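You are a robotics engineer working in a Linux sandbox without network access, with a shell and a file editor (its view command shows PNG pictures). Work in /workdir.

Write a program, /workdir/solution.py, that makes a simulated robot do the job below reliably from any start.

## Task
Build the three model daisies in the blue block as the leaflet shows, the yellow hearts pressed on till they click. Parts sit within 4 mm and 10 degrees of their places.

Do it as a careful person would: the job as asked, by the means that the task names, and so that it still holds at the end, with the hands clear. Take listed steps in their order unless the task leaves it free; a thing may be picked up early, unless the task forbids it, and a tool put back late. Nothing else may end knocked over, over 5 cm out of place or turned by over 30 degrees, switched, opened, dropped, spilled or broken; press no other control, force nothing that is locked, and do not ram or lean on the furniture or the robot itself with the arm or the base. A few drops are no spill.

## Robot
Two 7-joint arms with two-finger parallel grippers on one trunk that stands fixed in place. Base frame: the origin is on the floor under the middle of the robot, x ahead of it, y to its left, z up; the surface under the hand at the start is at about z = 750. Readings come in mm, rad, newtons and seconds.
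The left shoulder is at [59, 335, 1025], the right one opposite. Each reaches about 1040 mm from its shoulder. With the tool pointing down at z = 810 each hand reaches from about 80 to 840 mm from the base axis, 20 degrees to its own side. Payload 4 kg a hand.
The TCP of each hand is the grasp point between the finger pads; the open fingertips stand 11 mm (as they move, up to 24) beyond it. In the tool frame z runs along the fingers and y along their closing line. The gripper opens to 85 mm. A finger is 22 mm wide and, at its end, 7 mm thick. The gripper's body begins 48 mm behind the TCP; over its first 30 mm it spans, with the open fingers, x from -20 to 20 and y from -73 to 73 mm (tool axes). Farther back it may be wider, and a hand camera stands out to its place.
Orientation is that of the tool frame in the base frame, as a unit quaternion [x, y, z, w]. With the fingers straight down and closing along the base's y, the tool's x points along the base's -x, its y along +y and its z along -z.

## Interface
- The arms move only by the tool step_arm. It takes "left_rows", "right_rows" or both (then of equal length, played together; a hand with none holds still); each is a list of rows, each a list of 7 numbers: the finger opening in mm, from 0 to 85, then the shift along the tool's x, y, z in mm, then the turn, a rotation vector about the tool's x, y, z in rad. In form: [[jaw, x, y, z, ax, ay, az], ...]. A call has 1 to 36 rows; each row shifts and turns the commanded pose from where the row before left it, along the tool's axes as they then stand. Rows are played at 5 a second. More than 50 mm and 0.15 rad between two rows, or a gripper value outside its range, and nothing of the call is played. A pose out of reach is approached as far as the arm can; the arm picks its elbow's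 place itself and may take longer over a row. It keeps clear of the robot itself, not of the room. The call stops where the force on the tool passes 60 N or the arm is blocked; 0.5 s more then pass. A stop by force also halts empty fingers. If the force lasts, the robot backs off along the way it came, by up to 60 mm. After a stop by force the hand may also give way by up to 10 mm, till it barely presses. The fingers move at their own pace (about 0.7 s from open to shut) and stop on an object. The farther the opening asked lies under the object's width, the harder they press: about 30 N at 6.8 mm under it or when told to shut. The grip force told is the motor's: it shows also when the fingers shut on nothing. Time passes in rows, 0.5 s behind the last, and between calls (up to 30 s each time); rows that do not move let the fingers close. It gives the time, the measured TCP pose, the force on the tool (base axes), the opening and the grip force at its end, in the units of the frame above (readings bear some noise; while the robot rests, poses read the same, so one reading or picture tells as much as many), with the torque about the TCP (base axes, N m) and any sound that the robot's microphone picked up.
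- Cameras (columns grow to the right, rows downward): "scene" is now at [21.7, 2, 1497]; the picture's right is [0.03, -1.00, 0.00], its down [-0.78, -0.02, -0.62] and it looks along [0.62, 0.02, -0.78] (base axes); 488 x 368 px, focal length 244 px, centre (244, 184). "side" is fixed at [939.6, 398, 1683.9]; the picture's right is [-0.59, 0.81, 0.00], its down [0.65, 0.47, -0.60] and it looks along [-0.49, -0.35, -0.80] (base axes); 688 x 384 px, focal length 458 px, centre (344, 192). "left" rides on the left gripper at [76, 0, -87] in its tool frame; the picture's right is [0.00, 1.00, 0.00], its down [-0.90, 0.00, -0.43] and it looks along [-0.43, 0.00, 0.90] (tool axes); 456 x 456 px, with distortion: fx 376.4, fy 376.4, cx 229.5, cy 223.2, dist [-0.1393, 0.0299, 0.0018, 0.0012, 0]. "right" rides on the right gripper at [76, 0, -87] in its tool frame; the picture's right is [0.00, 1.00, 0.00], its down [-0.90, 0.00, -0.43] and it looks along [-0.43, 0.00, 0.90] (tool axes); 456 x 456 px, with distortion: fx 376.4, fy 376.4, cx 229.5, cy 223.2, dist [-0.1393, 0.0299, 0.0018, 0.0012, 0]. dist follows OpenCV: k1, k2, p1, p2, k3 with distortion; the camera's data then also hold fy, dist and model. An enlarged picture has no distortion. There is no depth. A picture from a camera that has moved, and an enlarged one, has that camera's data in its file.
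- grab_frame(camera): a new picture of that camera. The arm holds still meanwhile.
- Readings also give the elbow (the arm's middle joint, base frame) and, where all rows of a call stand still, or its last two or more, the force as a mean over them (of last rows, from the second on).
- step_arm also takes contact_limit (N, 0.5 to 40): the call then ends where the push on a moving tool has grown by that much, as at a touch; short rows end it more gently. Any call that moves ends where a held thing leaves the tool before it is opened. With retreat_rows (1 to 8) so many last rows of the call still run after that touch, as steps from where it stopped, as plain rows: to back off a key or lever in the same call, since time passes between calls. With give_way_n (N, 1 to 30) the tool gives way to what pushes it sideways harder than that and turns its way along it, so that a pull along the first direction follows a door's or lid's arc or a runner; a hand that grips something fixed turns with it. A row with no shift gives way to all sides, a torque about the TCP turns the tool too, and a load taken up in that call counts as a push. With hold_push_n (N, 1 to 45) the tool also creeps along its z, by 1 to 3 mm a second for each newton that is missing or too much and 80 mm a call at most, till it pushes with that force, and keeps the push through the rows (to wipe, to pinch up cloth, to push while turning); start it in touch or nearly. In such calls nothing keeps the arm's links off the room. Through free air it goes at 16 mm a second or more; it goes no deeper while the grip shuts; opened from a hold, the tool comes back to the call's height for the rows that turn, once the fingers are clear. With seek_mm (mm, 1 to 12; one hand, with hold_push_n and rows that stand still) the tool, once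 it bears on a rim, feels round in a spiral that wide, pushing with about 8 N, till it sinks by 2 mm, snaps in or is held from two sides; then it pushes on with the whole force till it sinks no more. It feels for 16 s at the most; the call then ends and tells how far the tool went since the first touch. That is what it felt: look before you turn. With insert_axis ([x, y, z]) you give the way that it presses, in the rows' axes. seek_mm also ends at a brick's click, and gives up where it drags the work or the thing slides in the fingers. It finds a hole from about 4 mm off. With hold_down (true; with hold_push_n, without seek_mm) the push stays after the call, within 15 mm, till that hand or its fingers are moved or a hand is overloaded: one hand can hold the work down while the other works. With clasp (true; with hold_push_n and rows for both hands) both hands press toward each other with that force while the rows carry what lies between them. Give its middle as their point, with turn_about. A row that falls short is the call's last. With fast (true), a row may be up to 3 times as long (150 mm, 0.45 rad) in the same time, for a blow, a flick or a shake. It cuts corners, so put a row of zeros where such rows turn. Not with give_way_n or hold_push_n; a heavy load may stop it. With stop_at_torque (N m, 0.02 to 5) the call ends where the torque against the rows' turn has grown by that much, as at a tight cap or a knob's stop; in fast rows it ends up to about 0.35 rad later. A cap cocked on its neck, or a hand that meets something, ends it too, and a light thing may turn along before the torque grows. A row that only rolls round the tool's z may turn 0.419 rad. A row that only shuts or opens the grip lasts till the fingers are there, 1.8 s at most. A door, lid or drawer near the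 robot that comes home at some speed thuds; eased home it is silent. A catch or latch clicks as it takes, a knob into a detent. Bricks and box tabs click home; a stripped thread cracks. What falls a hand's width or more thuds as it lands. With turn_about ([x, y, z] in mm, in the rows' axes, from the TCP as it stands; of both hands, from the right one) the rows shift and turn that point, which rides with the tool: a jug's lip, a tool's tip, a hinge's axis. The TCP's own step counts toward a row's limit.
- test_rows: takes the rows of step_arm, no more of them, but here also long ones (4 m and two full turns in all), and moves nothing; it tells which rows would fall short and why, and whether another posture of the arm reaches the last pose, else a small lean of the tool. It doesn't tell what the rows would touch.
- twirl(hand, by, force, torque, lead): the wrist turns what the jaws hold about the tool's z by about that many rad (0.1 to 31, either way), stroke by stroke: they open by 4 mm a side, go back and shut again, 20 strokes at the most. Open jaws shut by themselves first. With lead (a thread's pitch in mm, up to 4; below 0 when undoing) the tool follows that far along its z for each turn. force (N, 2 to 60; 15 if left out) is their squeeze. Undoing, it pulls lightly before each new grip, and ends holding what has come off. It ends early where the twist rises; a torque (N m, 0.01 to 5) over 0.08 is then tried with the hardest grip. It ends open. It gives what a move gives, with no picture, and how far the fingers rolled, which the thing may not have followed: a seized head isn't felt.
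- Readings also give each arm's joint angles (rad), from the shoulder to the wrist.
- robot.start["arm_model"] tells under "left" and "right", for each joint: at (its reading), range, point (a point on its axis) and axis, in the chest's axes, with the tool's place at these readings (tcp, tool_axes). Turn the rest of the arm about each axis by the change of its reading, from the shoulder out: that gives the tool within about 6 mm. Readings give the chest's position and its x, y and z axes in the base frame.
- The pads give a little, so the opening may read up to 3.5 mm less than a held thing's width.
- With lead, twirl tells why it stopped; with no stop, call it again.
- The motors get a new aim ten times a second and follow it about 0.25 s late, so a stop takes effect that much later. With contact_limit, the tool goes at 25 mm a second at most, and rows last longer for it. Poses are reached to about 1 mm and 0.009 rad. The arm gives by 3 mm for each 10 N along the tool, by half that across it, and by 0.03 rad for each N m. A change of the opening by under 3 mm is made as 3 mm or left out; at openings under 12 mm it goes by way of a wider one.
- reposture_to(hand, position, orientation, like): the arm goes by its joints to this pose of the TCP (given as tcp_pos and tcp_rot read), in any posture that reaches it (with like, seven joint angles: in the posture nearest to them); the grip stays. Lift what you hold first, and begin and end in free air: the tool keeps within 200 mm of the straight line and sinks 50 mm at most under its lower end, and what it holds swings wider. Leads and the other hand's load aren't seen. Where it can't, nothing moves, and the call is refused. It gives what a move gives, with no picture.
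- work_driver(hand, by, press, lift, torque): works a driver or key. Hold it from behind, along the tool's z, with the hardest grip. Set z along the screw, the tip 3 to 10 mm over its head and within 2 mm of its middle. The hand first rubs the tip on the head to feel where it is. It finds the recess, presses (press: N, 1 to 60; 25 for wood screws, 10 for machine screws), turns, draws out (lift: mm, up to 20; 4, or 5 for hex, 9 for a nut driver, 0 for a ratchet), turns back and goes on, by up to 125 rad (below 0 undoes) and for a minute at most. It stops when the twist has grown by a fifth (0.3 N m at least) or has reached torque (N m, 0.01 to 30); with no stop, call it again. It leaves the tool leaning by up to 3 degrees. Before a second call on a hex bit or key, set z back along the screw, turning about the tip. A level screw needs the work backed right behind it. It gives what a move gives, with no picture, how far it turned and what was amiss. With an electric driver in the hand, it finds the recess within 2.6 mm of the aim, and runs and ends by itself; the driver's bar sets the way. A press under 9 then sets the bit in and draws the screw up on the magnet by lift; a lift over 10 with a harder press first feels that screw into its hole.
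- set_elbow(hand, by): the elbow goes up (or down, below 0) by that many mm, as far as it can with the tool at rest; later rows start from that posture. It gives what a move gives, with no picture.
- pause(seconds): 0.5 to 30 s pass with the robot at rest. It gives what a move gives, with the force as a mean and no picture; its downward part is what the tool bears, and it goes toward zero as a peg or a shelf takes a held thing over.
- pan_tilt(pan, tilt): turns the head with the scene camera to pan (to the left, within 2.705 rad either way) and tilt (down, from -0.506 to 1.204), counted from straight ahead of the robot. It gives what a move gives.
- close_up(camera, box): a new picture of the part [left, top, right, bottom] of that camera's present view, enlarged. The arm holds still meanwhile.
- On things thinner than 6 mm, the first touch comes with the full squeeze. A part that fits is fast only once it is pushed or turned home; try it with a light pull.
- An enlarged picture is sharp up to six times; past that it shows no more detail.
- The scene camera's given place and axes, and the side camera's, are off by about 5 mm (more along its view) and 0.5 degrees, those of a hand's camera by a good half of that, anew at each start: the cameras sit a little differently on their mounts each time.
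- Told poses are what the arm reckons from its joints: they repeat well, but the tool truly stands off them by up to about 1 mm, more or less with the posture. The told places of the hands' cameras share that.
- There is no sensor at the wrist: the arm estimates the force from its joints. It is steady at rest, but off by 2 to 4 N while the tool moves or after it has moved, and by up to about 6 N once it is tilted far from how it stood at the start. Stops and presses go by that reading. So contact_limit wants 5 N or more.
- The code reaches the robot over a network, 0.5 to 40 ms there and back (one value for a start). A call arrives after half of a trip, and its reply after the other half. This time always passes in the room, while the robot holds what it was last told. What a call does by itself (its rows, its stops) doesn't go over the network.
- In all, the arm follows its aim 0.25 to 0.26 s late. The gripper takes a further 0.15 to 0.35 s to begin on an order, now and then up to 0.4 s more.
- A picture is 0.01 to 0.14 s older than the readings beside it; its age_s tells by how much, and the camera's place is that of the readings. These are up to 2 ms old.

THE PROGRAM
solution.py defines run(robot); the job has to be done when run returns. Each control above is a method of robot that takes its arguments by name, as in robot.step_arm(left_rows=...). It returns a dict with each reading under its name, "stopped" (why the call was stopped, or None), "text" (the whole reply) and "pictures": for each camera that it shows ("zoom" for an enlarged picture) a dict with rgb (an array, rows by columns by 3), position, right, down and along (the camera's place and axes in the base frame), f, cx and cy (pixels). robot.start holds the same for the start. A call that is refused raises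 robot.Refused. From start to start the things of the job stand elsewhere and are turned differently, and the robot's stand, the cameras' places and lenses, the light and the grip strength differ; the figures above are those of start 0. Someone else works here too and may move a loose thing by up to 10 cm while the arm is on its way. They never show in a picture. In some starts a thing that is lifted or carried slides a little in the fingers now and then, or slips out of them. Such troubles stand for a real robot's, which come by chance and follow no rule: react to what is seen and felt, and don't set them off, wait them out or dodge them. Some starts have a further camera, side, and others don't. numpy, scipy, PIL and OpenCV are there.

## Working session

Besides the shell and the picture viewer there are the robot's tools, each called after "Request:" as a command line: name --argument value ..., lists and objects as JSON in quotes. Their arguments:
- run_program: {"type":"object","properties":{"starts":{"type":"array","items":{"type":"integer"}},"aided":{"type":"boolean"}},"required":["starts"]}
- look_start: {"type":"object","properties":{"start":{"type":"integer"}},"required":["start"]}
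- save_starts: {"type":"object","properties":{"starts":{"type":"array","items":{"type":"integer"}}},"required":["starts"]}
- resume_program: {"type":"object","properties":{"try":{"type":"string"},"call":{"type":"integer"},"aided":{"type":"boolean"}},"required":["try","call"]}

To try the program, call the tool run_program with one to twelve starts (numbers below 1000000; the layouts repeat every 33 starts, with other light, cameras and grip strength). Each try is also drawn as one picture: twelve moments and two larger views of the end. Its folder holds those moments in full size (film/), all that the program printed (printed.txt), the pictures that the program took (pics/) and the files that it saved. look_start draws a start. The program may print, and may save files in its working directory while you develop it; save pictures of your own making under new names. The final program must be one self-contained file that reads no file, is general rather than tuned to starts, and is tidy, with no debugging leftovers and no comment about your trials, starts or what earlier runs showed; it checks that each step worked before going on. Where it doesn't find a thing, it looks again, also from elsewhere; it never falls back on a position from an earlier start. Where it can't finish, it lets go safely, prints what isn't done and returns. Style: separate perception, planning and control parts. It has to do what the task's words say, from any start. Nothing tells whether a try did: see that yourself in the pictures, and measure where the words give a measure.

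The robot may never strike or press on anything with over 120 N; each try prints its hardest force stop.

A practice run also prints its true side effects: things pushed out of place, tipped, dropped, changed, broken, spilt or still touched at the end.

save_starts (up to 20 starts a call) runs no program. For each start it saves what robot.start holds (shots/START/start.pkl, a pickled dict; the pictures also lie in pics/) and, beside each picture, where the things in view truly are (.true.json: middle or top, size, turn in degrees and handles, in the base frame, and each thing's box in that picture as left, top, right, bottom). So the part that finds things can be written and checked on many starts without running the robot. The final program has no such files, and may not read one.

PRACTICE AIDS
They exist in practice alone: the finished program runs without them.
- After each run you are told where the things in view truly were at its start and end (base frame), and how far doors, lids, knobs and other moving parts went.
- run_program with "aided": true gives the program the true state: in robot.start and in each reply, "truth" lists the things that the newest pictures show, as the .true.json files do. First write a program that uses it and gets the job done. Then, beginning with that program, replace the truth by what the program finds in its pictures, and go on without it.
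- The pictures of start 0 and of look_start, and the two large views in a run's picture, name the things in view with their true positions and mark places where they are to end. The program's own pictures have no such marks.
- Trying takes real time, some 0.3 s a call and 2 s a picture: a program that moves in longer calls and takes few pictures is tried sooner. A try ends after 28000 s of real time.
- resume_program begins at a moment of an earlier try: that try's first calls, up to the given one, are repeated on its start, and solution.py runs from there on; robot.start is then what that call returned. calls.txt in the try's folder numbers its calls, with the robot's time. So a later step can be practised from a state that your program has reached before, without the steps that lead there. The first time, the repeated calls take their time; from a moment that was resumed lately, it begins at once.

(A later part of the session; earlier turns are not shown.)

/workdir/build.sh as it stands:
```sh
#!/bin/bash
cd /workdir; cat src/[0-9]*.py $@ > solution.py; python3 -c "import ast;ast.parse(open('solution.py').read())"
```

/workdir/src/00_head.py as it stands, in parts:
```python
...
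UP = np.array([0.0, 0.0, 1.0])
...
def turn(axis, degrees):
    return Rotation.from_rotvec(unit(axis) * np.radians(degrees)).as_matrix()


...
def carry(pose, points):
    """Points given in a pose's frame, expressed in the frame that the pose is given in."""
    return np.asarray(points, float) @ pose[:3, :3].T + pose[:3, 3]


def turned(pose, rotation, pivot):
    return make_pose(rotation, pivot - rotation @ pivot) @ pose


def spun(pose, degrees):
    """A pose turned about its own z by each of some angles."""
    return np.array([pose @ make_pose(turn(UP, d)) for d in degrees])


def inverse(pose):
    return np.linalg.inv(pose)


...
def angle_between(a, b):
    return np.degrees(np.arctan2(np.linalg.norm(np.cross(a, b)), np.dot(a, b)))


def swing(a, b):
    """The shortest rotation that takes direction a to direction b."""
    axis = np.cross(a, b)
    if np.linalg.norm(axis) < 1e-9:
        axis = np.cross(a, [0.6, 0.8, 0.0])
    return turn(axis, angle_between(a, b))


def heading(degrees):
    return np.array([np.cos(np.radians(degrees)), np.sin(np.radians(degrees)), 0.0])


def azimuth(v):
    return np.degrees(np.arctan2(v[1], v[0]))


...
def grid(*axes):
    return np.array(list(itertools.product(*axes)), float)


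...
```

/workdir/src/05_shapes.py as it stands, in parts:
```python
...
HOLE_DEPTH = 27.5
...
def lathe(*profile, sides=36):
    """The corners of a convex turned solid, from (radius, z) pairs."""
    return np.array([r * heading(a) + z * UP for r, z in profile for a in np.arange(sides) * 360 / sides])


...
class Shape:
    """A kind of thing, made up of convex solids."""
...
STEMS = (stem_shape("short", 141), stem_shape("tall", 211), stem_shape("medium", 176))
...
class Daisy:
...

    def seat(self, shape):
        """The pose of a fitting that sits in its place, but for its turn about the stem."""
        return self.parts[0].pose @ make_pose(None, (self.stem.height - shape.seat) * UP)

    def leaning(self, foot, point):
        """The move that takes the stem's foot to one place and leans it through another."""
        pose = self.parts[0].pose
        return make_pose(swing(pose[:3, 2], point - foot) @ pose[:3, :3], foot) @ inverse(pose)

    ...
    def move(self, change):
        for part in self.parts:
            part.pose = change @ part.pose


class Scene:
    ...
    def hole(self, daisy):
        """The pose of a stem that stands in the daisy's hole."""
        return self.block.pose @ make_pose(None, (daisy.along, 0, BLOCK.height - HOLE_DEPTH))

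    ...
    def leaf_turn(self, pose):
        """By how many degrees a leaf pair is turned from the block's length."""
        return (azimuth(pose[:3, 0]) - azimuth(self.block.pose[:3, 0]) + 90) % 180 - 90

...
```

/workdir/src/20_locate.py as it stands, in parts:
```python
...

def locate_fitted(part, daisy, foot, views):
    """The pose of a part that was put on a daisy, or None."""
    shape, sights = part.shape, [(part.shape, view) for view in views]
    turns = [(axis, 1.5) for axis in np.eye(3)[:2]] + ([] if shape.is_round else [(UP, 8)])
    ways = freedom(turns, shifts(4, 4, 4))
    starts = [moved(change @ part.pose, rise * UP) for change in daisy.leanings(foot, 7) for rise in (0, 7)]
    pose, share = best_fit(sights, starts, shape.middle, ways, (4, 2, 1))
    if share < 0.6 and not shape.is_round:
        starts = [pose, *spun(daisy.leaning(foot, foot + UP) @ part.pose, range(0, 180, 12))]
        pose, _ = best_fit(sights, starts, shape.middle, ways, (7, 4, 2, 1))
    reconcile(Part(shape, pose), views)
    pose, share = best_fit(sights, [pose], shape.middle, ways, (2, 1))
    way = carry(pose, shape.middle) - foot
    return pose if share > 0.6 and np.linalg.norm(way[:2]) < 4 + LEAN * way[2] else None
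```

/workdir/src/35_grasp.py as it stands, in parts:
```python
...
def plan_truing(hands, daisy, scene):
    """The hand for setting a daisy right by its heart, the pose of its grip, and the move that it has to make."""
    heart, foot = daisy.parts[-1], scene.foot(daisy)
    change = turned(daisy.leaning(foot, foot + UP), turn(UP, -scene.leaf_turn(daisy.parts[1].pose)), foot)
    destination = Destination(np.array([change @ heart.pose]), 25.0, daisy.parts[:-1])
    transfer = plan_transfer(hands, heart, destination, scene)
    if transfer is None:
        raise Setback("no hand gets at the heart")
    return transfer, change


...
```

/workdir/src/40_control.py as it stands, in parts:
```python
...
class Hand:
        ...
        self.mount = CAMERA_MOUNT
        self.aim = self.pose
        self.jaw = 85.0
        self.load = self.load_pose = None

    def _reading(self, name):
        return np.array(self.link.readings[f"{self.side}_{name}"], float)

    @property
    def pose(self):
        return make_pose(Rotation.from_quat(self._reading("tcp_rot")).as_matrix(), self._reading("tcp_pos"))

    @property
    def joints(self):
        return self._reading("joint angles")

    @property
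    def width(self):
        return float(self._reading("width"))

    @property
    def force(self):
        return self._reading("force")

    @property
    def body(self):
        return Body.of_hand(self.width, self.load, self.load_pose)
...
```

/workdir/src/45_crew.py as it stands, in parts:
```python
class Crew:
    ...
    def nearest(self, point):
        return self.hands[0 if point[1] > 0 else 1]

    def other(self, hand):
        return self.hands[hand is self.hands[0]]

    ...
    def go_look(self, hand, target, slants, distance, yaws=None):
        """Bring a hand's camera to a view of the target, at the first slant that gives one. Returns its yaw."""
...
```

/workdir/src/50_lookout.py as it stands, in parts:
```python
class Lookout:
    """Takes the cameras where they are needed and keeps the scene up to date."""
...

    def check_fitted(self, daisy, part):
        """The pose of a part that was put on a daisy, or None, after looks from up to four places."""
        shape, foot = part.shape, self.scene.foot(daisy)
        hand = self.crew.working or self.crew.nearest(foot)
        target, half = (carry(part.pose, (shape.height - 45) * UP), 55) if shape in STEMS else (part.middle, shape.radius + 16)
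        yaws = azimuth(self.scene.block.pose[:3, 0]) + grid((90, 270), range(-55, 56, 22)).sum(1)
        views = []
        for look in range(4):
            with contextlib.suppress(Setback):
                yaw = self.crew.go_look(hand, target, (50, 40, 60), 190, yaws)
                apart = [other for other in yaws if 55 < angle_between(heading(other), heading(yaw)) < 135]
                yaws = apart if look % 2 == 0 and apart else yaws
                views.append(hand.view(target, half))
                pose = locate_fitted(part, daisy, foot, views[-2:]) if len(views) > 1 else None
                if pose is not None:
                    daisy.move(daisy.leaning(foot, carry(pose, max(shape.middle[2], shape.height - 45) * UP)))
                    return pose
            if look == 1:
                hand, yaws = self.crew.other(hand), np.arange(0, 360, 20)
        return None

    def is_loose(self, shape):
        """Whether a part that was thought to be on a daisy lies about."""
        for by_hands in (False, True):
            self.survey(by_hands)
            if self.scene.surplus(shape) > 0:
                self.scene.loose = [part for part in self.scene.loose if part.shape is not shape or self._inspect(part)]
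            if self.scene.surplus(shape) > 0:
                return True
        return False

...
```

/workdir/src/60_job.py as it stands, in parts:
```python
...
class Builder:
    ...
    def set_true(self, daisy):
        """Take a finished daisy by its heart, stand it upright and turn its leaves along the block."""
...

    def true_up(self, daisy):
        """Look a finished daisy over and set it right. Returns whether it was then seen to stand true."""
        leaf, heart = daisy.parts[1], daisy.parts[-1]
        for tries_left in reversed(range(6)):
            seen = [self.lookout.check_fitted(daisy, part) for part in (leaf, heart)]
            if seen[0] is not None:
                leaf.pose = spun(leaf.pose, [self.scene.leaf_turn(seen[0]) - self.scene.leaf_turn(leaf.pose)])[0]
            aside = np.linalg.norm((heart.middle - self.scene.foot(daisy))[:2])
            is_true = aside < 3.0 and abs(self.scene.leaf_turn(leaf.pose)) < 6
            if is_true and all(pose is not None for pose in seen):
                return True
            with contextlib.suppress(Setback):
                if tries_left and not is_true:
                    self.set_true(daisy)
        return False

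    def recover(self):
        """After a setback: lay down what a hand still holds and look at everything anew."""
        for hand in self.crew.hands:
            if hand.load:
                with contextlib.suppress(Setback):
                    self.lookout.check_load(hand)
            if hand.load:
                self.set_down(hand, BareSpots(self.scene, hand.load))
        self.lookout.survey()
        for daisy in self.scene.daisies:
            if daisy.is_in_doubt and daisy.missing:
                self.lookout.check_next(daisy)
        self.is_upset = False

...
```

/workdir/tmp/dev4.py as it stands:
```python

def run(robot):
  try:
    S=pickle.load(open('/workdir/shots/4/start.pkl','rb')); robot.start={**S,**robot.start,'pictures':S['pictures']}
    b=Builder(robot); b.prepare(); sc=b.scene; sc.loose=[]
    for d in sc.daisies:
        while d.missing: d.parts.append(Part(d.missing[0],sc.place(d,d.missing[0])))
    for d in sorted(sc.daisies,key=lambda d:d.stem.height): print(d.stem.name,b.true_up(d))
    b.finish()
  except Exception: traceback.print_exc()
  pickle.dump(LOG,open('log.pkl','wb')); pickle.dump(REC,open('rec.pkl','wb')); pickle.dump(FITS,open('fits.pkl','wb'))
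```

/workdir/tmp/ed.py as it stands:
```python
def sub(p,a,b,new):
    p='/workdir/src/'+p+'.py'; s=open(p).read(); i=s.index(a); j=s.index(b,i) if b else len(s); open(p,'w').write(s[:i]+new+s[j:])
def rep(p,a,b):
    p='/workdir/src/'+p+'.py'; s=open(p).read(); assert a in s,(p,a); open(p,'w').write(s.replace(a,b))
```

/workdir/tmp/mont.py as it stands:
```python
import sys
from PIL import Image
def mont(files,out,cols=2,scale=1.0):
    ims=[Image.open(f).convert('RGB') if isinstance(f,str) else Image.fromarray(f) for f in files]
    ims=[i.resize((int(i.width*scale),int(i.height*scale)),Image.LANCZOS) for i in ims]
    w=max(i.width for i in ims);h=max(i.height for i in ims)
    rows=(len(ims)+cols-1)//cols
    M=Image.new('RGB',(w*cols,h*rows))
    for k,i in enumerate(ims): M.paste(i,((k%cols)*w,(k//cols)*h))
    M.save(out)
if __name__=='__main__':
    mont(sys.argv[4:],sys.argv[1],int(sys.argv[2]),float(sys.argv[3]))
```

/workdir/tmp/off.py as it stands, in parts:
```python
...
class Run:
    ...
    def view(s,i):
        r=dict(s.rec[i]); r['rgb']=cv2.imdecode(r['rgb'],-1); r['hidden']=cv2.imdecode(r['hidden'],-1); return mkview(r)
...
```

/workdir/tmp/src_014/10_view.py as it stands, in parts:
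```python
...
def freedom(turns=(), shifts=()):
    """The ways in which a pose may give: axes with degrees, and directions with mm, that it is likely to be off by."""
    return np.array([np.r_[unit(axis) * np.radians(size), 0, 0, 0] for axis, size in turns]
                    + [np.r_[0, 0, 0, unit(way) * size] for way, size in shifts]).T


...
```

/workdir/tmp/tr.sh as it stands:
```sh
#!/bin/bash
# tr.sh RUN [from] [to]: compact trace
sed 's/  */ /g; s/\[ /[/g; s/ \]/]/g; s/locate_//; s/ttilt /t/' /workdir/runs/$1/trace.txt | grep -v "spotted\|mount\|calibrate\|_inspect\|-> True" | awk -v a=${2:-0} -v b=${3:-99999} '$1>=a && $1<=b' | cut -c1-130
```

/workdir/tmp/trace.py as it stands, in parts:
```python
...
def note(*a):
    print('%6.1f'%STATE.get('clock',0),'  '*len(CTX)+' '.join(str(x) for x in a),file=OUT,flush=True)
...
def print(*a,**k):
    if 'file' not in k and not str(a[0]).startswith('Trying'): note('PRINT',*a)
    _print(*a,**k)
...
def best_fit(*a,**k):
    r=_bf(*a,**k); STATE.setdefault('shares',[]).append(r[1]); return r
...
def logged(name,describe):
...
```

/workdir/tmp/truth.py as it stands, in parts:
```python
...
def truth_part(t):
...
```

```bash
cd /workdir && tmp/tr.sh 025_start4; cat tmp/truth.py
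```

```text
1186.7 survey 
1196.1 block s 0.65 d [0.4 0.1 0.] turn 0.2 tilt 0.0 | err [-2.5 2.8 0.] t0 [0]
1196.1 true_up short #26
1200.0 SETBACK the right hand has no view of [542. 3. 836.]
1210.6 fitted s 0.49 0.38 0.76 d [1.5 -1.5 -2.2] turn 179.3 tilt 2.6 | err [-0.1 0.3 -1.7] t0 [1]
1216.8 fitted s 0.95 0.95 d [-1. 1.2 -1.8] turn 3.3 tilt 1.5 | err [-0.4 -0.2 -1.4] t0 [2]
1216.8 grip heart@[544.7 0.8 906.5] left cost 3.2 tilt 33 38.00 
1226.2 relocate s 0.98 d [-0.2 -0.7 0.] turn 0.0 tilt 1.3 | err [-0.5 -0.9 0.5] t0 [3]
1232.2 width 20.6 24.3
1244.7 fitted s 0.78 0.78 d [1.4 -1.3 -1.2] turn 1.9 tilt 1.8 | err [-0.2 0.5 -1.7] t1 [4]
1255.9 fitted s 0.92 0.94 d [-2.8 2.7 -1.6] turn 3.7 tilt 2.0 | err [0.3 0.1 -1.2] t1 [5]
1255.9 PRINT short stem True
1255.9 true_up medium #53
1264.3 SETBACK the left hand has no view of [543. -157. 870.]
1273.7 fitted s 0.27 0.70 0.70 d [-1. -3.4 -0.5] turn 155.7 tilt 1.8 | err [-0.4 -0.6 -1.] t2 [6]
1287.0 fitted s 0.94 0.94 d [-2.1 2.6 -2.6] turn 2.1 tilt 2.6 | err [-1.2 1.6 -2.2] t2 [7]
1287.0 grip heart@[538.8 -160.4 941.4] right cost 3.6 tilt 24 38.00 
1295.1 relocate s 0.98 d [1.6 0.3 0.] turn 0.0 tilt 1.6 | err [0.4 1.8 0.4] t2 [8]
1300.8 width 20.3 24.7
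1319.7 fitted s 0.66 0.69 d [2. -1.6 -2.1] turn 2.9 tilt 2.8 | err [-1.5 1.3 -1.6] t0 [9]
1331.9 fitted s 0.93 0.94 d [-2.5 -0. -2.2] turn 2.3 tilt 1.3 | err [-1.1 1. -1.8] t0 [10]
1331.9 grip heart@[546.3 -158.2 941.4] right cost 3.2 tilt 33 38.00 
1338.2 relocate s 0.99 d [-0.4 -0.2 0.] turn 0.0 tilt 1.0 | err [-0.2 1.6 0.4] t0 [11]
1344.4 width 20.3 24.5
1362.8 fitted s 0.69 0.70 d [0.5 -1. -2.1] turn 2.0 tilt 1.9 | err [-0.9 0.8 -2.6] t1 [12]
1374.3 fitted s 0.93 0.95 d [-1.6 0.5 -2.6] turn 1.9 tilt 1.5 | err [-1.2 1.2 -2.2] t1 [13]
1374.3 PRINT medium stem True
1374.3 true_up tall #102
1386.4 fitted s 0.74 0.80 d [-3.8 -0.2 -2.1] turn 0.9 tilt 0.7 | err [-1.3 1.6 -1.6] t2 [14]
1398.5 fitted s 0.94 0.95 d [0.4 1.4 -2.6] turn 1.3 tilt 2.9 | err [-1. 0.8 -2.2] t2 [15]
1398.5 grip heart@[537. -76.1 976.4] left cost 3.1 tilt 33 38.00 
1411.7 relocate s 0.99 d [1.3 -1.7 0.] turn 0.0 tilt 1.5 | err [0.3 -0.9 0.4] t2 [16]
1417.4 width 21.7 28.6
1435.8 fitted s 0.74 0.74 d [2.6 -2.3 -0.9] turn 0.9 tilt 0.8 | err [0.1 0.5 -0.4] t0 [17]
1441.7 fitted s 0.94 0.94 d [-2.8 2.9 -1.7] turn 2.1 tilt 0.8 | err [-0.1 -0.5 -1.3] t0 [18]
1441.7 grip heart@[546.2 -81.2 976.4] left cost 3.0 tilt 33 38.00 
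1448.2 relocate s 0.98 d [-1.2 1.8 0.] turn 0.0 tilt 0.9 | err [-0.1 -0.5 0.4] t0 [19]
1454.4 width 21.7 28.6
1472.7 fitted s 0.75 0.76 d [1.4 0.9 -0.6] turn 1.6 tilt 1.6 | err [-0.1 -0.2 -0.1] t2 [20]
1478.6 fitted s 0.94 0.94 d [-1.1 1.1 -1.9] turn 1.9 tilt 2.1 | err [-0.5 -0.6 -1.5] t2 [21]
1478.6 PRINT tall stem True
# dev helpers: truth -> poses
def truth_part(t):
    name=t['name']
    shape=BLOCK if 'block' in name else next((s for s in STEMS if s.name.split()[0] in name and 'stem' in name),None) or next((s for s in FITTINGS if s.name in name),None)
    if shape is None: return None
    R=turn(UP,t['yaw'])
    if shape is BLOCK and R[1,0]<0: R=turn(UP,t['yaw']+180)
    if shape in STEMS and t['tilt']>45: R=turn(UP,t['yaw']-90)@turn([0,1,0],90)
    elif shape not in STEMS and t['tilt']>45: R=R@turn([0,1,0],t['tilt'])
    p=Part(shape,make_pose(R,np.array(t['centre'])-R@(UP*shape.height/2))); p.truth=t
    return p
def leaflet_balls(foot,yaw):
    P=make_pose(turn(UP,yaw),foot)
    g=grid(span(0,280,18),span(-205,205,18))
    return balls(carry(P,np.c_[g[:,0]*0.454+4,g[:,1],g[:,0]*0.891]),14)
def truth_scene(things):
    sc=Scene()
    for t in things:
        p=truth_part(t)
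        if p is None: continue
        if p.shape is BLOCK: sc.block=p
        else: sc.loose.append(p)
    stems=[p for p in sc.loose if p.shape in STEMS]
    yaw=np.mean([azimuth(p.pose[:3,2])+90 for p in stems])
    mid=next(p for p in stems if 'medium' in p.shape.name).middle
    rests=[]
    for p in stems:
        for d in (36,114):
            c=carry(p.pose,(p.shape.height-d)*UP); F=make_pose(turn(UP,yaw),[c[0],c[1],762])
            rests.append(balls(carry(F,grid((-10,-5,5,10),(-2,2),(8,15))),3))
    sc.fixtures['rests']=np.vstack(rests)
    b=sc.block.pose[:3,3]
    sc.fixtures['leaflet']=leaflet_balls(b+heading(yaw)*75,yaw)
    F=make_pose(turn(UP,yaw),[mid[0],mid[1],762])
    sc.board=carry(F,[(-110,-300,0),(-110,300,0),(250,300,0),(250,-300,0)])
    return sc
```

```bash
cd /workdir && for s in 16 4 6 9 14 3; do echo $s; tmp/tr.sh 023_start$s | grep "block s"; done; cat tmp/show.py; python3 tmp/show.py 025_start4 0
```

```text
16
 37.7 block s 0.99 d [-1.9 -6.8 0.] turn 0.2 tilt 0.0 | err [-0.2 1.4 0.] t0 [0]
 76.7 block s 0.77 d [-2.8 -2.8 -0.] turn 0.2 tilt 0.0 | err [-3. -1.4 -0.] t0 [5]
 205.1 block s 0.84 d [-1.2 -1.9 0.] turn 0.2 tilt 0.0 | err [-1.4 -0.5 0.] t0 [16]
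4
 37.9 block s 0.86 d [0.8 0.1 0.] turn 0.2 tilt 0.0 | err [-1.8 2.8 0.] t0 [0]
 77.3 block s 0.74 d [-0.5 -3.6 -0.] turn 0.2 tilt 0.0 | err [-2.3 -0.7 -0.] t0 [5]
 211.7 block s 0.83 d [0.2 -2.6 0.] turn 0.1 tilt 0.0 | err [-1.6 0.2 0.] t0 [16]
 219.9 block s 0.88 d [0. -2.7 0.] turn 0.1 tilt 0.0 | err [-1.8 0.2 0.] t0 [18]
6
 43.4 block s 0.97 d [-6.6 -4.5 -0.] turn 0.8 tilt 0.0 | err [-0.9 -0.2 -0.] t0 [0]
 76.9 block s 1.04 d [0.4 -1.2 0.] turn 0.2 tilt 0.0 | err [-0.6 -1.4 -0.] t0 [5]
 123.4 block s 0.81 d [-0.6 0.6 0.] turn 0.2 tilt 0.0 | err [-1.5 0.3 -0.] t0 [11]
 174.6 block s 0.94 d [-1.2 0.5 0.] turn 0.1 tilt 0.0 | err [-2.1 0.3 -0.] t0 [17]
9
 39.8 block s 0.96 d [2.2 -0.2 0.] turn 0.2 tilt 0.0 | err [-0.6 0. 0.] t0 [0]
 79.5 block s 0.70 d [-1.6 -0.7 -0.] turn 0.7 tilt 0.0 | err [-2.2 -0.7 -0.] t0 [5]
 211.6 block s 0.79 d [0.5 -0. 0.] turn 0.4 tilt 0.0 | err [-0.1 -0. 0.] t0 [16]
14
 35.7 block s 0.98 d [2.7 -2.9 -0.] turn 0.4 tilt 0.0 | err [-1.2 -0.4 -0.] t0 [0]
 78.0 block s 1.20 d [-0.6 -0.3 0.] turn 0.1 tilt 0.0 | err [-1.8 -0.7 -0.] t0 [5]
 129.6 block s 0.98 d [0.9 1.3 0.] turn 0.3 tilt 0.0 | err [-0.4 0.9 -0.] t0 [11]
 195.0 block s 1.06 d [-1. -0.2 0.] turn 0.1 tilt 0.0 | err [-2.2 -0.6 -0.] t0 [17]
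3
 34.5 block s 0.93 d [-1.1 -12.6 0.] turn 0.2 tilt 0.0 | err [-0.3 -0.7 0.] t0 [0]
 68.6 block s 1.06 d [-1. 0.1 0.] turn 0.1 tilt 0.0 | err [-1.4 -0.6 0.] t0 [5]
 118.7 block s 1.08 d [-1.4 0.2 0.] turn 0.1 tilt 0.0 | err [-1.7 -0.5 0.] t0 [11]
 174.4 block s 0.94 d [-3.1 1.9 0.] turn 0.6 tilt 0.0 | err [-3.4 1.2 0.] t0 [17]
exec(open('/workdir/tmp/off.py').read())
R=Run(sys.argv[1]); ims=sum((R.pics(int(i)) for i in sys.argv[2:]),[])
sheet(ims,'show',3)
```

View /workdir/tmp/show.png

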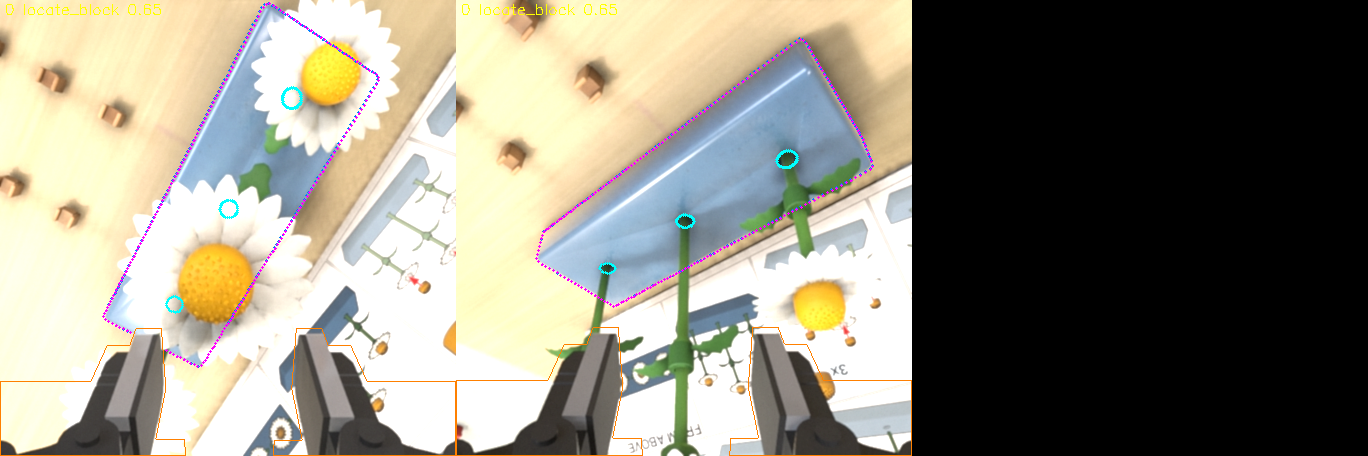

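```bash
cd /workdir && cat > tmp/e1.py <<'EOF'
exec(open('/workdir/tmp/ed.py').read())
rep('20_locate','''def locate_fitted(''','''def locate_shaft(daisy, views):
    """The pose of a stem whose tip has been placed, from where it comes out of the block, or None."""
    stem = daisy.parts[0]
    shaft = Shape("shaft", "green", [lathe((3.5, HOLE_DEPTH + 3), (3.5, HOLE_DEPTH + 24))], screens=stem.shape.solids)
    ways = freedom([(axis, 2) for axis in np.eye(3)[:2]])
    pose, share = best_fit([(shaft, view) for view in views], [stem.pose], stem.shape.height * UP, ways, (6, 3, 1.5, 0.8))
    return pose if share > 0.35 else None


def locate_fitted(''')
sub('50_lookout','    def check_fitted(','    def is_loose(','''    def _look_round(self, target, half, locate):
        """The pose that two views of a spot on a daisy give, or None, after looks from up to four places."""
        hand = self.crew.working or self.crew.nearest(target)
        yaws = azimuth(self.scene.block.pose[:3, 0]) + grid((90, 270), range(-55, 56, 22)).sum(1)
        views = []
        for look in range(4):
            with contextlib.suppress(Setback):
                yaw = self.crew.go_look(hand, target, (50, 40, 60), 190, yaws)
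                apart = [other for other in yaws if 55 < angle_between(heading(other), heading(yaw)) < 135]
                yaws = apart if look % 2 == 0 and apart else yaws
                views.append(hand.view(target, half))
                pose = locate(views[-2:]) if len(views) > 1 else None
                if pose is not None:
                    return pose
            if look == 1:
                hand, yaws = self.crew.other(hand), np.arange(0, 360, 20)
        return None

    def check_fitted(self, daisy, part):
        """The pose of a part that was put on a daisy, or None."""
        shape, foot = part.shape, self.scene.foot(daisy)
        spot, half = ((shape.height - 45) * UP, 55) if shape in STEMS else (shape.middle, shape.radius + 16)
        pose = self._look_round(carry(part.pose, spot), half, lambda views: locate_fitted(part, daisy, foot, views))
        if pose is not None:
            daisy.move(daisy.leaning(foot, carry(pose, spot)))
        return pose

    def check_stance(self, daisy):
        """See how a finished daisy leans and how its leaves are turned. Returns whether all could be made out.

        The stem's foot is looked at like the heart, so that the errors of arm and camera cancel between them.
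        """
        stem, leaf, *_, heart = daisy.parts
        wings, top = self.check_fitted(daisy, leaf), self.check_fitted(daisy, heart)
        if wings is not None:
            leaf.pose = spun(leaf.pose, [self.scene.leaf_turn(wings) - self.scene.leaf_turn(leaf.pose)])[0]
        shaft = self._look_round(carry(stem.pose, (HOLE_DEPTH + 14) * UP), 25, lambda views: locate_shaft(daisy, views))
        if shaft is not None:
            daisy.move(shaft @ inverse(stem.pose))
        return all(pose is not None for pose in (wings, top, shaft))

''')
sub('60_job','    def true_up(','    def recover(','''    def true_up(self, daisy):
        """Look a finished daisy over and set it right. Returns whether it was then seen to stand true."""
        for tries_left in reversed(range(6)):
            is_seen = self.lookout.check_stance(daisy)
            is_true = daisy.overhang < 2.3 and abs(self.scene.leaf_turn(daisy.parts[1].pose)) < 5
            if is_seen and is_true:
                return True
            with contextlib.suppress(Setback):
                if tries_left and not is_true:
                    self.set_true(daisy)
        return False

''')
rep('05_shapes','''    def seat(self, shape):''','''    @property
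    def pivot(self):
        """The point about which the stem leans in its hole."""
        return carry(self.parts[0].pose, HOLE_DEPTH / 2 * UP)

    @property
    def overhang(self):
        """How far the topmost part stands off the hole's axis."""
        return np.linalg.norm((self.parts[-1].middle - self.pivot)[:2])

    def seat(self, shape):''')
rep('35_grasp','''    heart, foot = daisy.parts[-1], scene.foot(daisy)
    change = turned(daisy.leaning(foot, foot + UP), turn(UP, -scene.leaf_turn(daisy.parts[1].pose)), foot)
''','''    stem, leaf, *_, heart = daisy.parts
    change = turned(np.eye(4), turn(UP, -scene.leaf_turn(leaf.pose)) @ swing(stem.pose[:3, 2], UP), daisy.pivot)
''')
EOF
python3 tmp/e1.py; cat tmp/ed.py
cat > tmp/t.py <<'EOF'
exec(open('/workdir/tmp/off.py').read())
for run in ['025_start4','023_start4','023_start9','023_start16','023_start3']:
    R=Run(run)
    L=R.log
    for i,l in enumerate(L):
        if 'true_up' in l['ctx'] and l['ctx'][-1]=='true_up' and i and L[i-1]['ctx'][-1]=='grip':
            a=L[i-1]
            j=i
            print(run,l['clock'],'cmd',(l['aim']-a['aim'])[:3,3],'got',(l['pose']-a['pose'])[:3,3],'lag before',(a['pose']-a['aim'])[:3,3],'after open',(L[i+1]['pose']-a['pose'])[:3,3],'rows',l['rows'],'F',l['force']-a['force'])
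EOF
python3 tmp/t.py
```

```text
def sub(p,a,b,new):
    p='/workdir/src/'+p+'.py'; s=open(p).read(); i=s.index(a); j=s.index(b,i) if b else len(s); open(p,'w').write(s[:i]+new+s[j:])
def rep(p,a,b):
    p='/workdir/src/'+p+'.py'; s=open(p).read(); assert a in s,(p,a); open(p,'w').write(s.replace(a,b))
025_start4 1233.7 cmd [-2.52  2.36 -0.03] got [-1.8  1.5  0.4] lag before [-0.6   0.28 -0.02] after open [-2.1  2.6  0.2] rows 5 F [-0.4 -0.2 -0.5]
025_start4 1302.7 cmd [4.36 3.81 0.08] got [4.3 4.  0.2] lag before [-0.19 -0.24 -0.48] after open [4.3 3.9 0.1] rows 7 F [-1.  -1.6  0.3]
025_start4 1345.9 cmd [-2.7   2.15  0.04] got [-2.7  1.3 -0.2] lag before [ 0.1   0.5  -0.41] after open [-2.7  1.3 -0.2] rows 5 F [ 0.7 -0.1 -0.2]
025_start4 1419.3 cmd [ 6.03 -1.08  0.17] got [ 6.  -1.9  0.3] lag before [0.3  0.27 0.12] after open [ 6.  -1.9  0.3] rows 7 F [-0.7 -0.7  0.8]
025_start4 1455.9 cmd [-2.68  2.54 -0.05] got [-2.8  2.8  0. ] lag before [ 0.43  0.26 -0.46] after open [-2.8  2.8  0.1] rows 5 F [ 0.   0.1 -0.9]
023_start4 1220.8 cmd [ 7.3  -1.48  0.23] got [ 7.  -1.1  0.4] lag before [ 0.16 -0.28 -0.01] after open [ 7.1 -1.1  0.4] rows 7 F [-2.   0.5  0.7]
023_start4 1269.5 cmd [5.2  3.96 0.22] got [5.8 3.9 0.1] lag before [-1.    0.11 -0.22] after open [5.8 4.  0.1] rows 7 F [-0.5 -1.3 -2.1]
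023_start9 1057.2 cmd [ 5.23 -0.52  0.15] got [ 5.1 -0.4  0.1] lag before [0.19 0.54 0.29] after open [ 5.  -0.4  0.1] rows 6 F [-0.8  0.4 -0.1]
023_start9 1097.0 cmd [-4.76  7.95 -0.02] got [-4.5  7.6 -0.3] lag before [-0.22 -0.25  0.63] after open [-4.5  7.6 -0.3] rows 8 F [ 0.6  0.2 -1. ]
023_start16 1047.7 cmd [-8.91  2.36  0.03] got [-9.4  2.4  0. ] lag before [ 0.48 -0.74  0.12] after open [-9.3  2.4  0. ] rows 8 F [-0.2 -1.9 -0.2]
023_start3 1222.0 cmd [ 4.58 -7.51  0.35] got [ 4.2 -8.1  0.1] lag before [0.33 0.66 0.07] after open [ 4.2 -8.1  0.1] rows 8 F [-0.9  1.5 -0.8]
023_start3 1283.7 cmd [ 6.5  -2.16  0.26] got [ 6.6 -1.9  0.2] lag before [ 0.35  0.43 -1.72] after open [ 6.5 -2.5  0.4] rows 7 F [-1.2  2.1 -1.6]
```

```bash
cd /workdir && cat > tmp/e1.py <<'EOF'
exec(open('/workdir/tmp/ed.py').read())
rep('05_shapes','''        """How far the topmost part stands off the hole's axis."""
        return np.linalg.norm((self.parts[-1].middle - self.pivot)[:2])
''','''        """How far the stem's tip stands off the hole's axis."""
        return np.linalg.norm((carry(self.parts[0].pose, self.stem.height * UP) - self.pivot)[:2])
''')
EOF
python3 tmp/e1.py
cat >> tmp/trace.py <<'EOF'
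_cs=Lookout.check_stance
def check_stance(self,d):
    r=_cs(self,d); T=STATE.get('truth') or []
    B=[truth_part(t) for t in T if 'block' in t['name']]; H=[np.array(t['centre']) for t in T if 'heart' in t['name']]
    e=''
    if B:
        f=carry(B[0].pose,(d.along,0,0)); e=f'foot err {(d.pivot-f)[:2]}'
        if H: e+=f' true overhang {min(((h-f)[:2] for h in H),key=np.linalg.norm)}'
    note('stance',r,'overhang',(carry(d.parts[0].pose,d.stem.height*UP)-d.pivot)[:2],'leaf %.1f'%self.scene.leaf_turn(d.parts[1].pose),e); return r
Lookout.check_stance=check_stance
logged('locate_shaft',lambda r,d,vs:(d.stem,d.parts[0].pose,r,vs))
EOF
./build.sh tmp/trace.py tmp/dev4.py
```

```text
(no output)
```

Request:
resume_program --try "023_start4" --call 617 --aided true

```text
start 4: the program ran to its end; ended at 1694 s after 215 calls; force stops 0; side effects: none; picture: runs/026_start4/film.png
truly, at the start (base frame, mm): stoneware flower block middle [545.0, -80.0, 779.0], turned -90.0 degrees; short daisy stem middle [354.0, -113.0, 778.0], turned 0.0 degrees; daisy leaf pair middle [586.0, 135.0, 769.0], turned 118.0 degrees; daisy calyx middle [421.0, 281.0, 755.0], turned -155.0 degrees; daisy petal ring middle [376.0, -356.0, 768.0], turned -178.0 degrees; tall daisy stem middle [444.0, -78.0, 778.0], turned 0.0 degrees; daisy leaf pair middle [427.0, 103.0, 769.0], turned -70.0 degrees; daisy calyx middle [329.0, 262.0, 768.0], turned -120.0 degrees; daisy petal ring middle [463.0, -437.0, 766.0], turned -98.0 degrees; medium daisy stem middle [399.0, -96.0, 778.0], turned 0.0 degrees; daisy leaf pair middle [326.0, 29.0, 769.0], turned 145.0 degrees; daisy calyx middle [543.0, 243.0, 768.0], turned -59.0 degrees; daisy petal ring middle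 [609.0, -347.0, 768.0], turned -55.0 degrees; daisy heart middle [306.0, -216.0, 770.0], turned 79.0 degrees; daisy heart middle [379.0, -467.0, 758.0], turned -49.0 degrees; daisy heart middle [402.0, -297.0, 770.0], turned -29.0 degrees
truly, at the end (base frame, mm): stoneware flower block middle [545.0, -80.0, 779.0], turned -90.0 degrees; short daisy stem middle [545.0, 1.0, 839.0], turned 31.0 degrees; daisy leaf pair middle [545.0, -159.0, 870.0], turned -86.0 degrees; daisy petal ring middle [545.0, -159.0, 935.0], turned -47.0 degrees; tall daisy stem middle [545.0, -80.0, 874.0], turned 8.0 degrees; daisy leaf pair middle [544.0, 1.0, 835.0], turned 91.0 degrees; daisy petal ring middle [545.0, -80.0, 970.0], turned 46.0 degrees; medium daisy stem middle [545.0, -160.0, 856.0], turned 26.0 degrees; daisy leaf pair middle [545.0, -80.0, 905.0], turned 90.0 degrees; daisy petal ring middle [545.0, 0.0, 900.0], turned -129.0 degrees; daisy heart middle [545.0, -80.0, 976.0], turned 133.0 degrees; daisy heart middle [545.0, -160.0, 941.0], turned -147.0 degrees; daisy heart middle [545.0, 1.0, 906.0], turned 20.0 degrees
short stem True
medium stem True
tall stem True
```

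```bash
cd /workdir; tmp/tr.sh 026_start4 | grep -v "relocate\|width"
```

```text
1186.8 survey 
1196.0 block s 0.66 d [0.5 -0.5 0.] turn 0.1 tilt 0.0 | err [-2.4 2.2 0.] t0 [0]
1196.0 true_up short #26
1200.0 SETBACK the right hand has no view of [542. 2. 836.]
1210.6 fitted s 0.46 0.35 0.76 d [1.3 -1.2 -1.8] turn 179.4 tilt 2.5 | err [-0.3 0. -1.3] t0 [1]
1216.8 fitted s 0.95 0.95 d [-0.9 1. -1.7] turn 2.9 tilt 1.5 | err [-0.8 -0.3 -1.2] t0 [2]
1223.7 shaft s 0.67 d [1.7 -0.8 -0.] turn 1.3 tilt 0.4 | err [-0.2 -0.2 -0.] t0 [3]
1223.7 stance True overhang [-0.9 -0.2] leaf 0.6 foot err [0.2 0.9] true overhang [0. 1.]
1223.7 PRINT short stem True
1223.7 true_up medium #39
1226.8 SETBACK the left hand has no view of [543. -158. 870.]
1236.8 fitted s 0.71 0.71 d [-1.1 -2.1 -0.6] turn 24.5 tilt 1.8 | err [-0.3 0.1 -1.1] t2 [4]
1249.4 fitted s 0.86 0.94 d [-2. 0.8 -2.5] turn 2.0 tilt 2.4 | err [-1.1 1.4 -2.] t2 [5]
1266.1 shaft s 0.73 d [0.8 -0.6 0.] turn 0.6 tilt 1.9 | err [-1.4 1.2 -0.5] t2 [6]
1266.1 stance True overhang [-5.1 -1.8] leaf -24.4 foot err [-1.1 1.1] true overhang [-5. -2.]
1266.1 grip heart@[538.9 -160.7 941.4] right cost 3.7 tilt 24 38.00 
1299.5 fitted s 0.70 0.71 d [0.3 0.6 -1.9] turn 5.1 tilt 2.5 | err [-1.9 0.7 -1.4] t0 [8]
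1311.1 fitted s 0.92 0.94 d [-1.7 -0.8 -2.2] turn 2.0 tilt 1.2 | err [-1. 1.5 -1.8] t0 [9]
1328.1 shaft s 0.66 d [0.7 -0.7 -0.] turn 0.6 tilt 0.2 | err [-0.9 1.2 0.5] t0 [10]
1328.1 stance True overhang [-0. 0.5] leaf 4.5 foot err [-0.9 1.] true overhang [0. 0.]
1328.1 PRINT medium stem True
1328.1 true_up tall #79
1340.2 fitted s 0.76 0.80 d [-3.6 0.2 -2.2] turn 0.9 tilt 0.7 | err [-2. 0.4 -1.7] t2 [11]
1352.3 fitted s 0.89 0.94 d [-0.5 1.2 -2.2] turn 1.4 tilt 2.9 | err [-1.5 0.8 -1.7] t2 [12]
1367.5 SETBACK the right hand has no view of [541. -77. 810.]
1383.2 shaft s 0.68 d [2.7 -1.2 0.1] turn 1.4 tilt 3.2 | err [-0.1 -0.1 0.1] t2 [13]
1383.2 stance True overhang [-10.3 3.5] leaf 0.5 foot err [1.7 0.3] true overhang [-7. 3.]
1383.2 grip heart@[536.6 -76.3 976.4] right cost 3.2 tilt 33 38.00 
1420.4 fitted s 0.63 0.74 d [-0.5 1.8 -2.2] turn 4.2 tilt 4.2 | err [-1.8 1.1 -1.5] t1 [15]
1432.5 fitted s 0.94 0.94 d [-1.5 1.4 -2.1] turn 1.9 tilt 0.4 | err [-1.1 1.2 -1.8] t1 [16]
1446.6 SETBACK the right hand has no view of [544. -78. 810.]
1462.1 shaft s 0.73 d [3. -1.3 -0.] turn 1.6 tilt 0.9 | err [1. 0.6 -0.1] t1 [17]
1462.1 stance True overhang [0.2 3.1] leaf 0.3 foot err [2.9 0.1] true overhang [4. 2.]
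1462.1 grip heart@[549.4 -77. 976.4] left cost 3.0 tilt 33 38.00 
1493.9 fitted s 0.73 0.74 d [0.3 -0.5 -0.7] turn 2.3 tilt 2.3 | err [0.2 0.6 -0.3] t1 [19]
1507.8 fitted s 0.92 0.93 d [-3. 2.6 -1.3] turn 3.1 tilt 0.5 | err [-0.3 0.5 -1.2] t1 [20]
1511.8 SETBACK the left hand has no view of [544. -78. 810.]
1533.3 shaft s 0.68 d [-0.2 -0.8 -0.] turn 0.4 tilt 2.1 | err [-0.9 0.1 -0.1] t1 [21]
1533.3 stance True overhang [7. -1.2] leaf 0.3 foot err [-2.2 0.6] true overhang [5. -1.]
1533.3 grip heart@[551.2 -81.9 976.2] left cost 3.0 tilt 33 38.00 
1570.3 fitted s 0.71 0.72 d [1.9 -1.4 -1.2] turn 7.6 tilt 0.4 | err [-0.3 0.3 -0.7] t0 [23]
1576.2 fitted s 0.93 0.94 d [-1.4 2.7 -1.4] turn 2.4 tilt 0.9 | err [0.6 -0.1 -1.1] t0 [24]
1590.1 raise_elbow 
1613.4 shaft s 0.66 d [1.6 -1.3 -0.] turn 1.0 tilt 0.2 | err [0. -0.2 -0.] t0 [25]
1613.4 stance True overhang [-0.7 -0.] leaf 7.6 foot err [0.4 -0.1] true overhang [-1. 0.]
1613.4 grip heart@[544.8 -80.7 976.3] left cost 3.0 tilt 33 38.00 
1642.2 fitted s 0.73 0.74 d [-0.3 0.1 -1.] turn 1.2 tilt 1.2 | err [0.1 -0. -0.6] t0 [27]
1648.1 fitted s 0.93 0.93 d [-1.5 1.9 -1.3] turn 1.9 tilt 0.7 | err [-0.2 0.2 -1.] t0 [28]
1661.8 raise_elbow 
1687.4 shaft s 0.65 d [1.5 -0.9 -0.] turn 0.9 tilt 0.2 | err [0.1 0.4 -0.] t0 [29]
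1687.4 stance True overhang [-0.5 -0.4] leaf -0.0 foot err [0.3 0.6] true overhang [0. 0.]
1687.4 PRINT tall stem True
```

```bash
cd /workdir && cat > tmp/e1.py <<'EOF'
exec(open('/workdir/tmp/ed.py').read())
rep('50_lookout','''    def _look_round(self, target, half, locate):
        """The pose that two views of a spot on a daisy give, or None, after looks from up to four places."""
''','''    def _look_round(self, target, half, locate, rise=0.0):
        """The pose that two views of a spot on a daisy give, or None, after looks from up to four places.

        The hand goes as if to look at a spot that is higher by rise.
        """
''')
rep('50_lookout','''self.crew.go_look(hand, target, (50, 40, 60), 190, yaws)''','''self.crew.go_look(hand, target + rise * UP, (50, 40, 60), 190, yaws)''')
rep('50_lookout','''        shaft = self._look_round(carry(stem.pose, (HOLE_DEPTH + 14) * UP), 25, lambda views: locate_shaft(daisy, views))
''','''        base = carry(stem.pose, (HOLE_DEPTH + 14) * UP)
        shaft = self._look_round(base, 25, lambda views: locate_shaft(daisy, views), (leaf.middle - base)[2])
''')
EOF
python3 tmp/e1.py; ./build.sh tmp/trace.py; python3 -c "import ast;ast.parse(open('solution.py').read())"
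```

```text
(no output)
```

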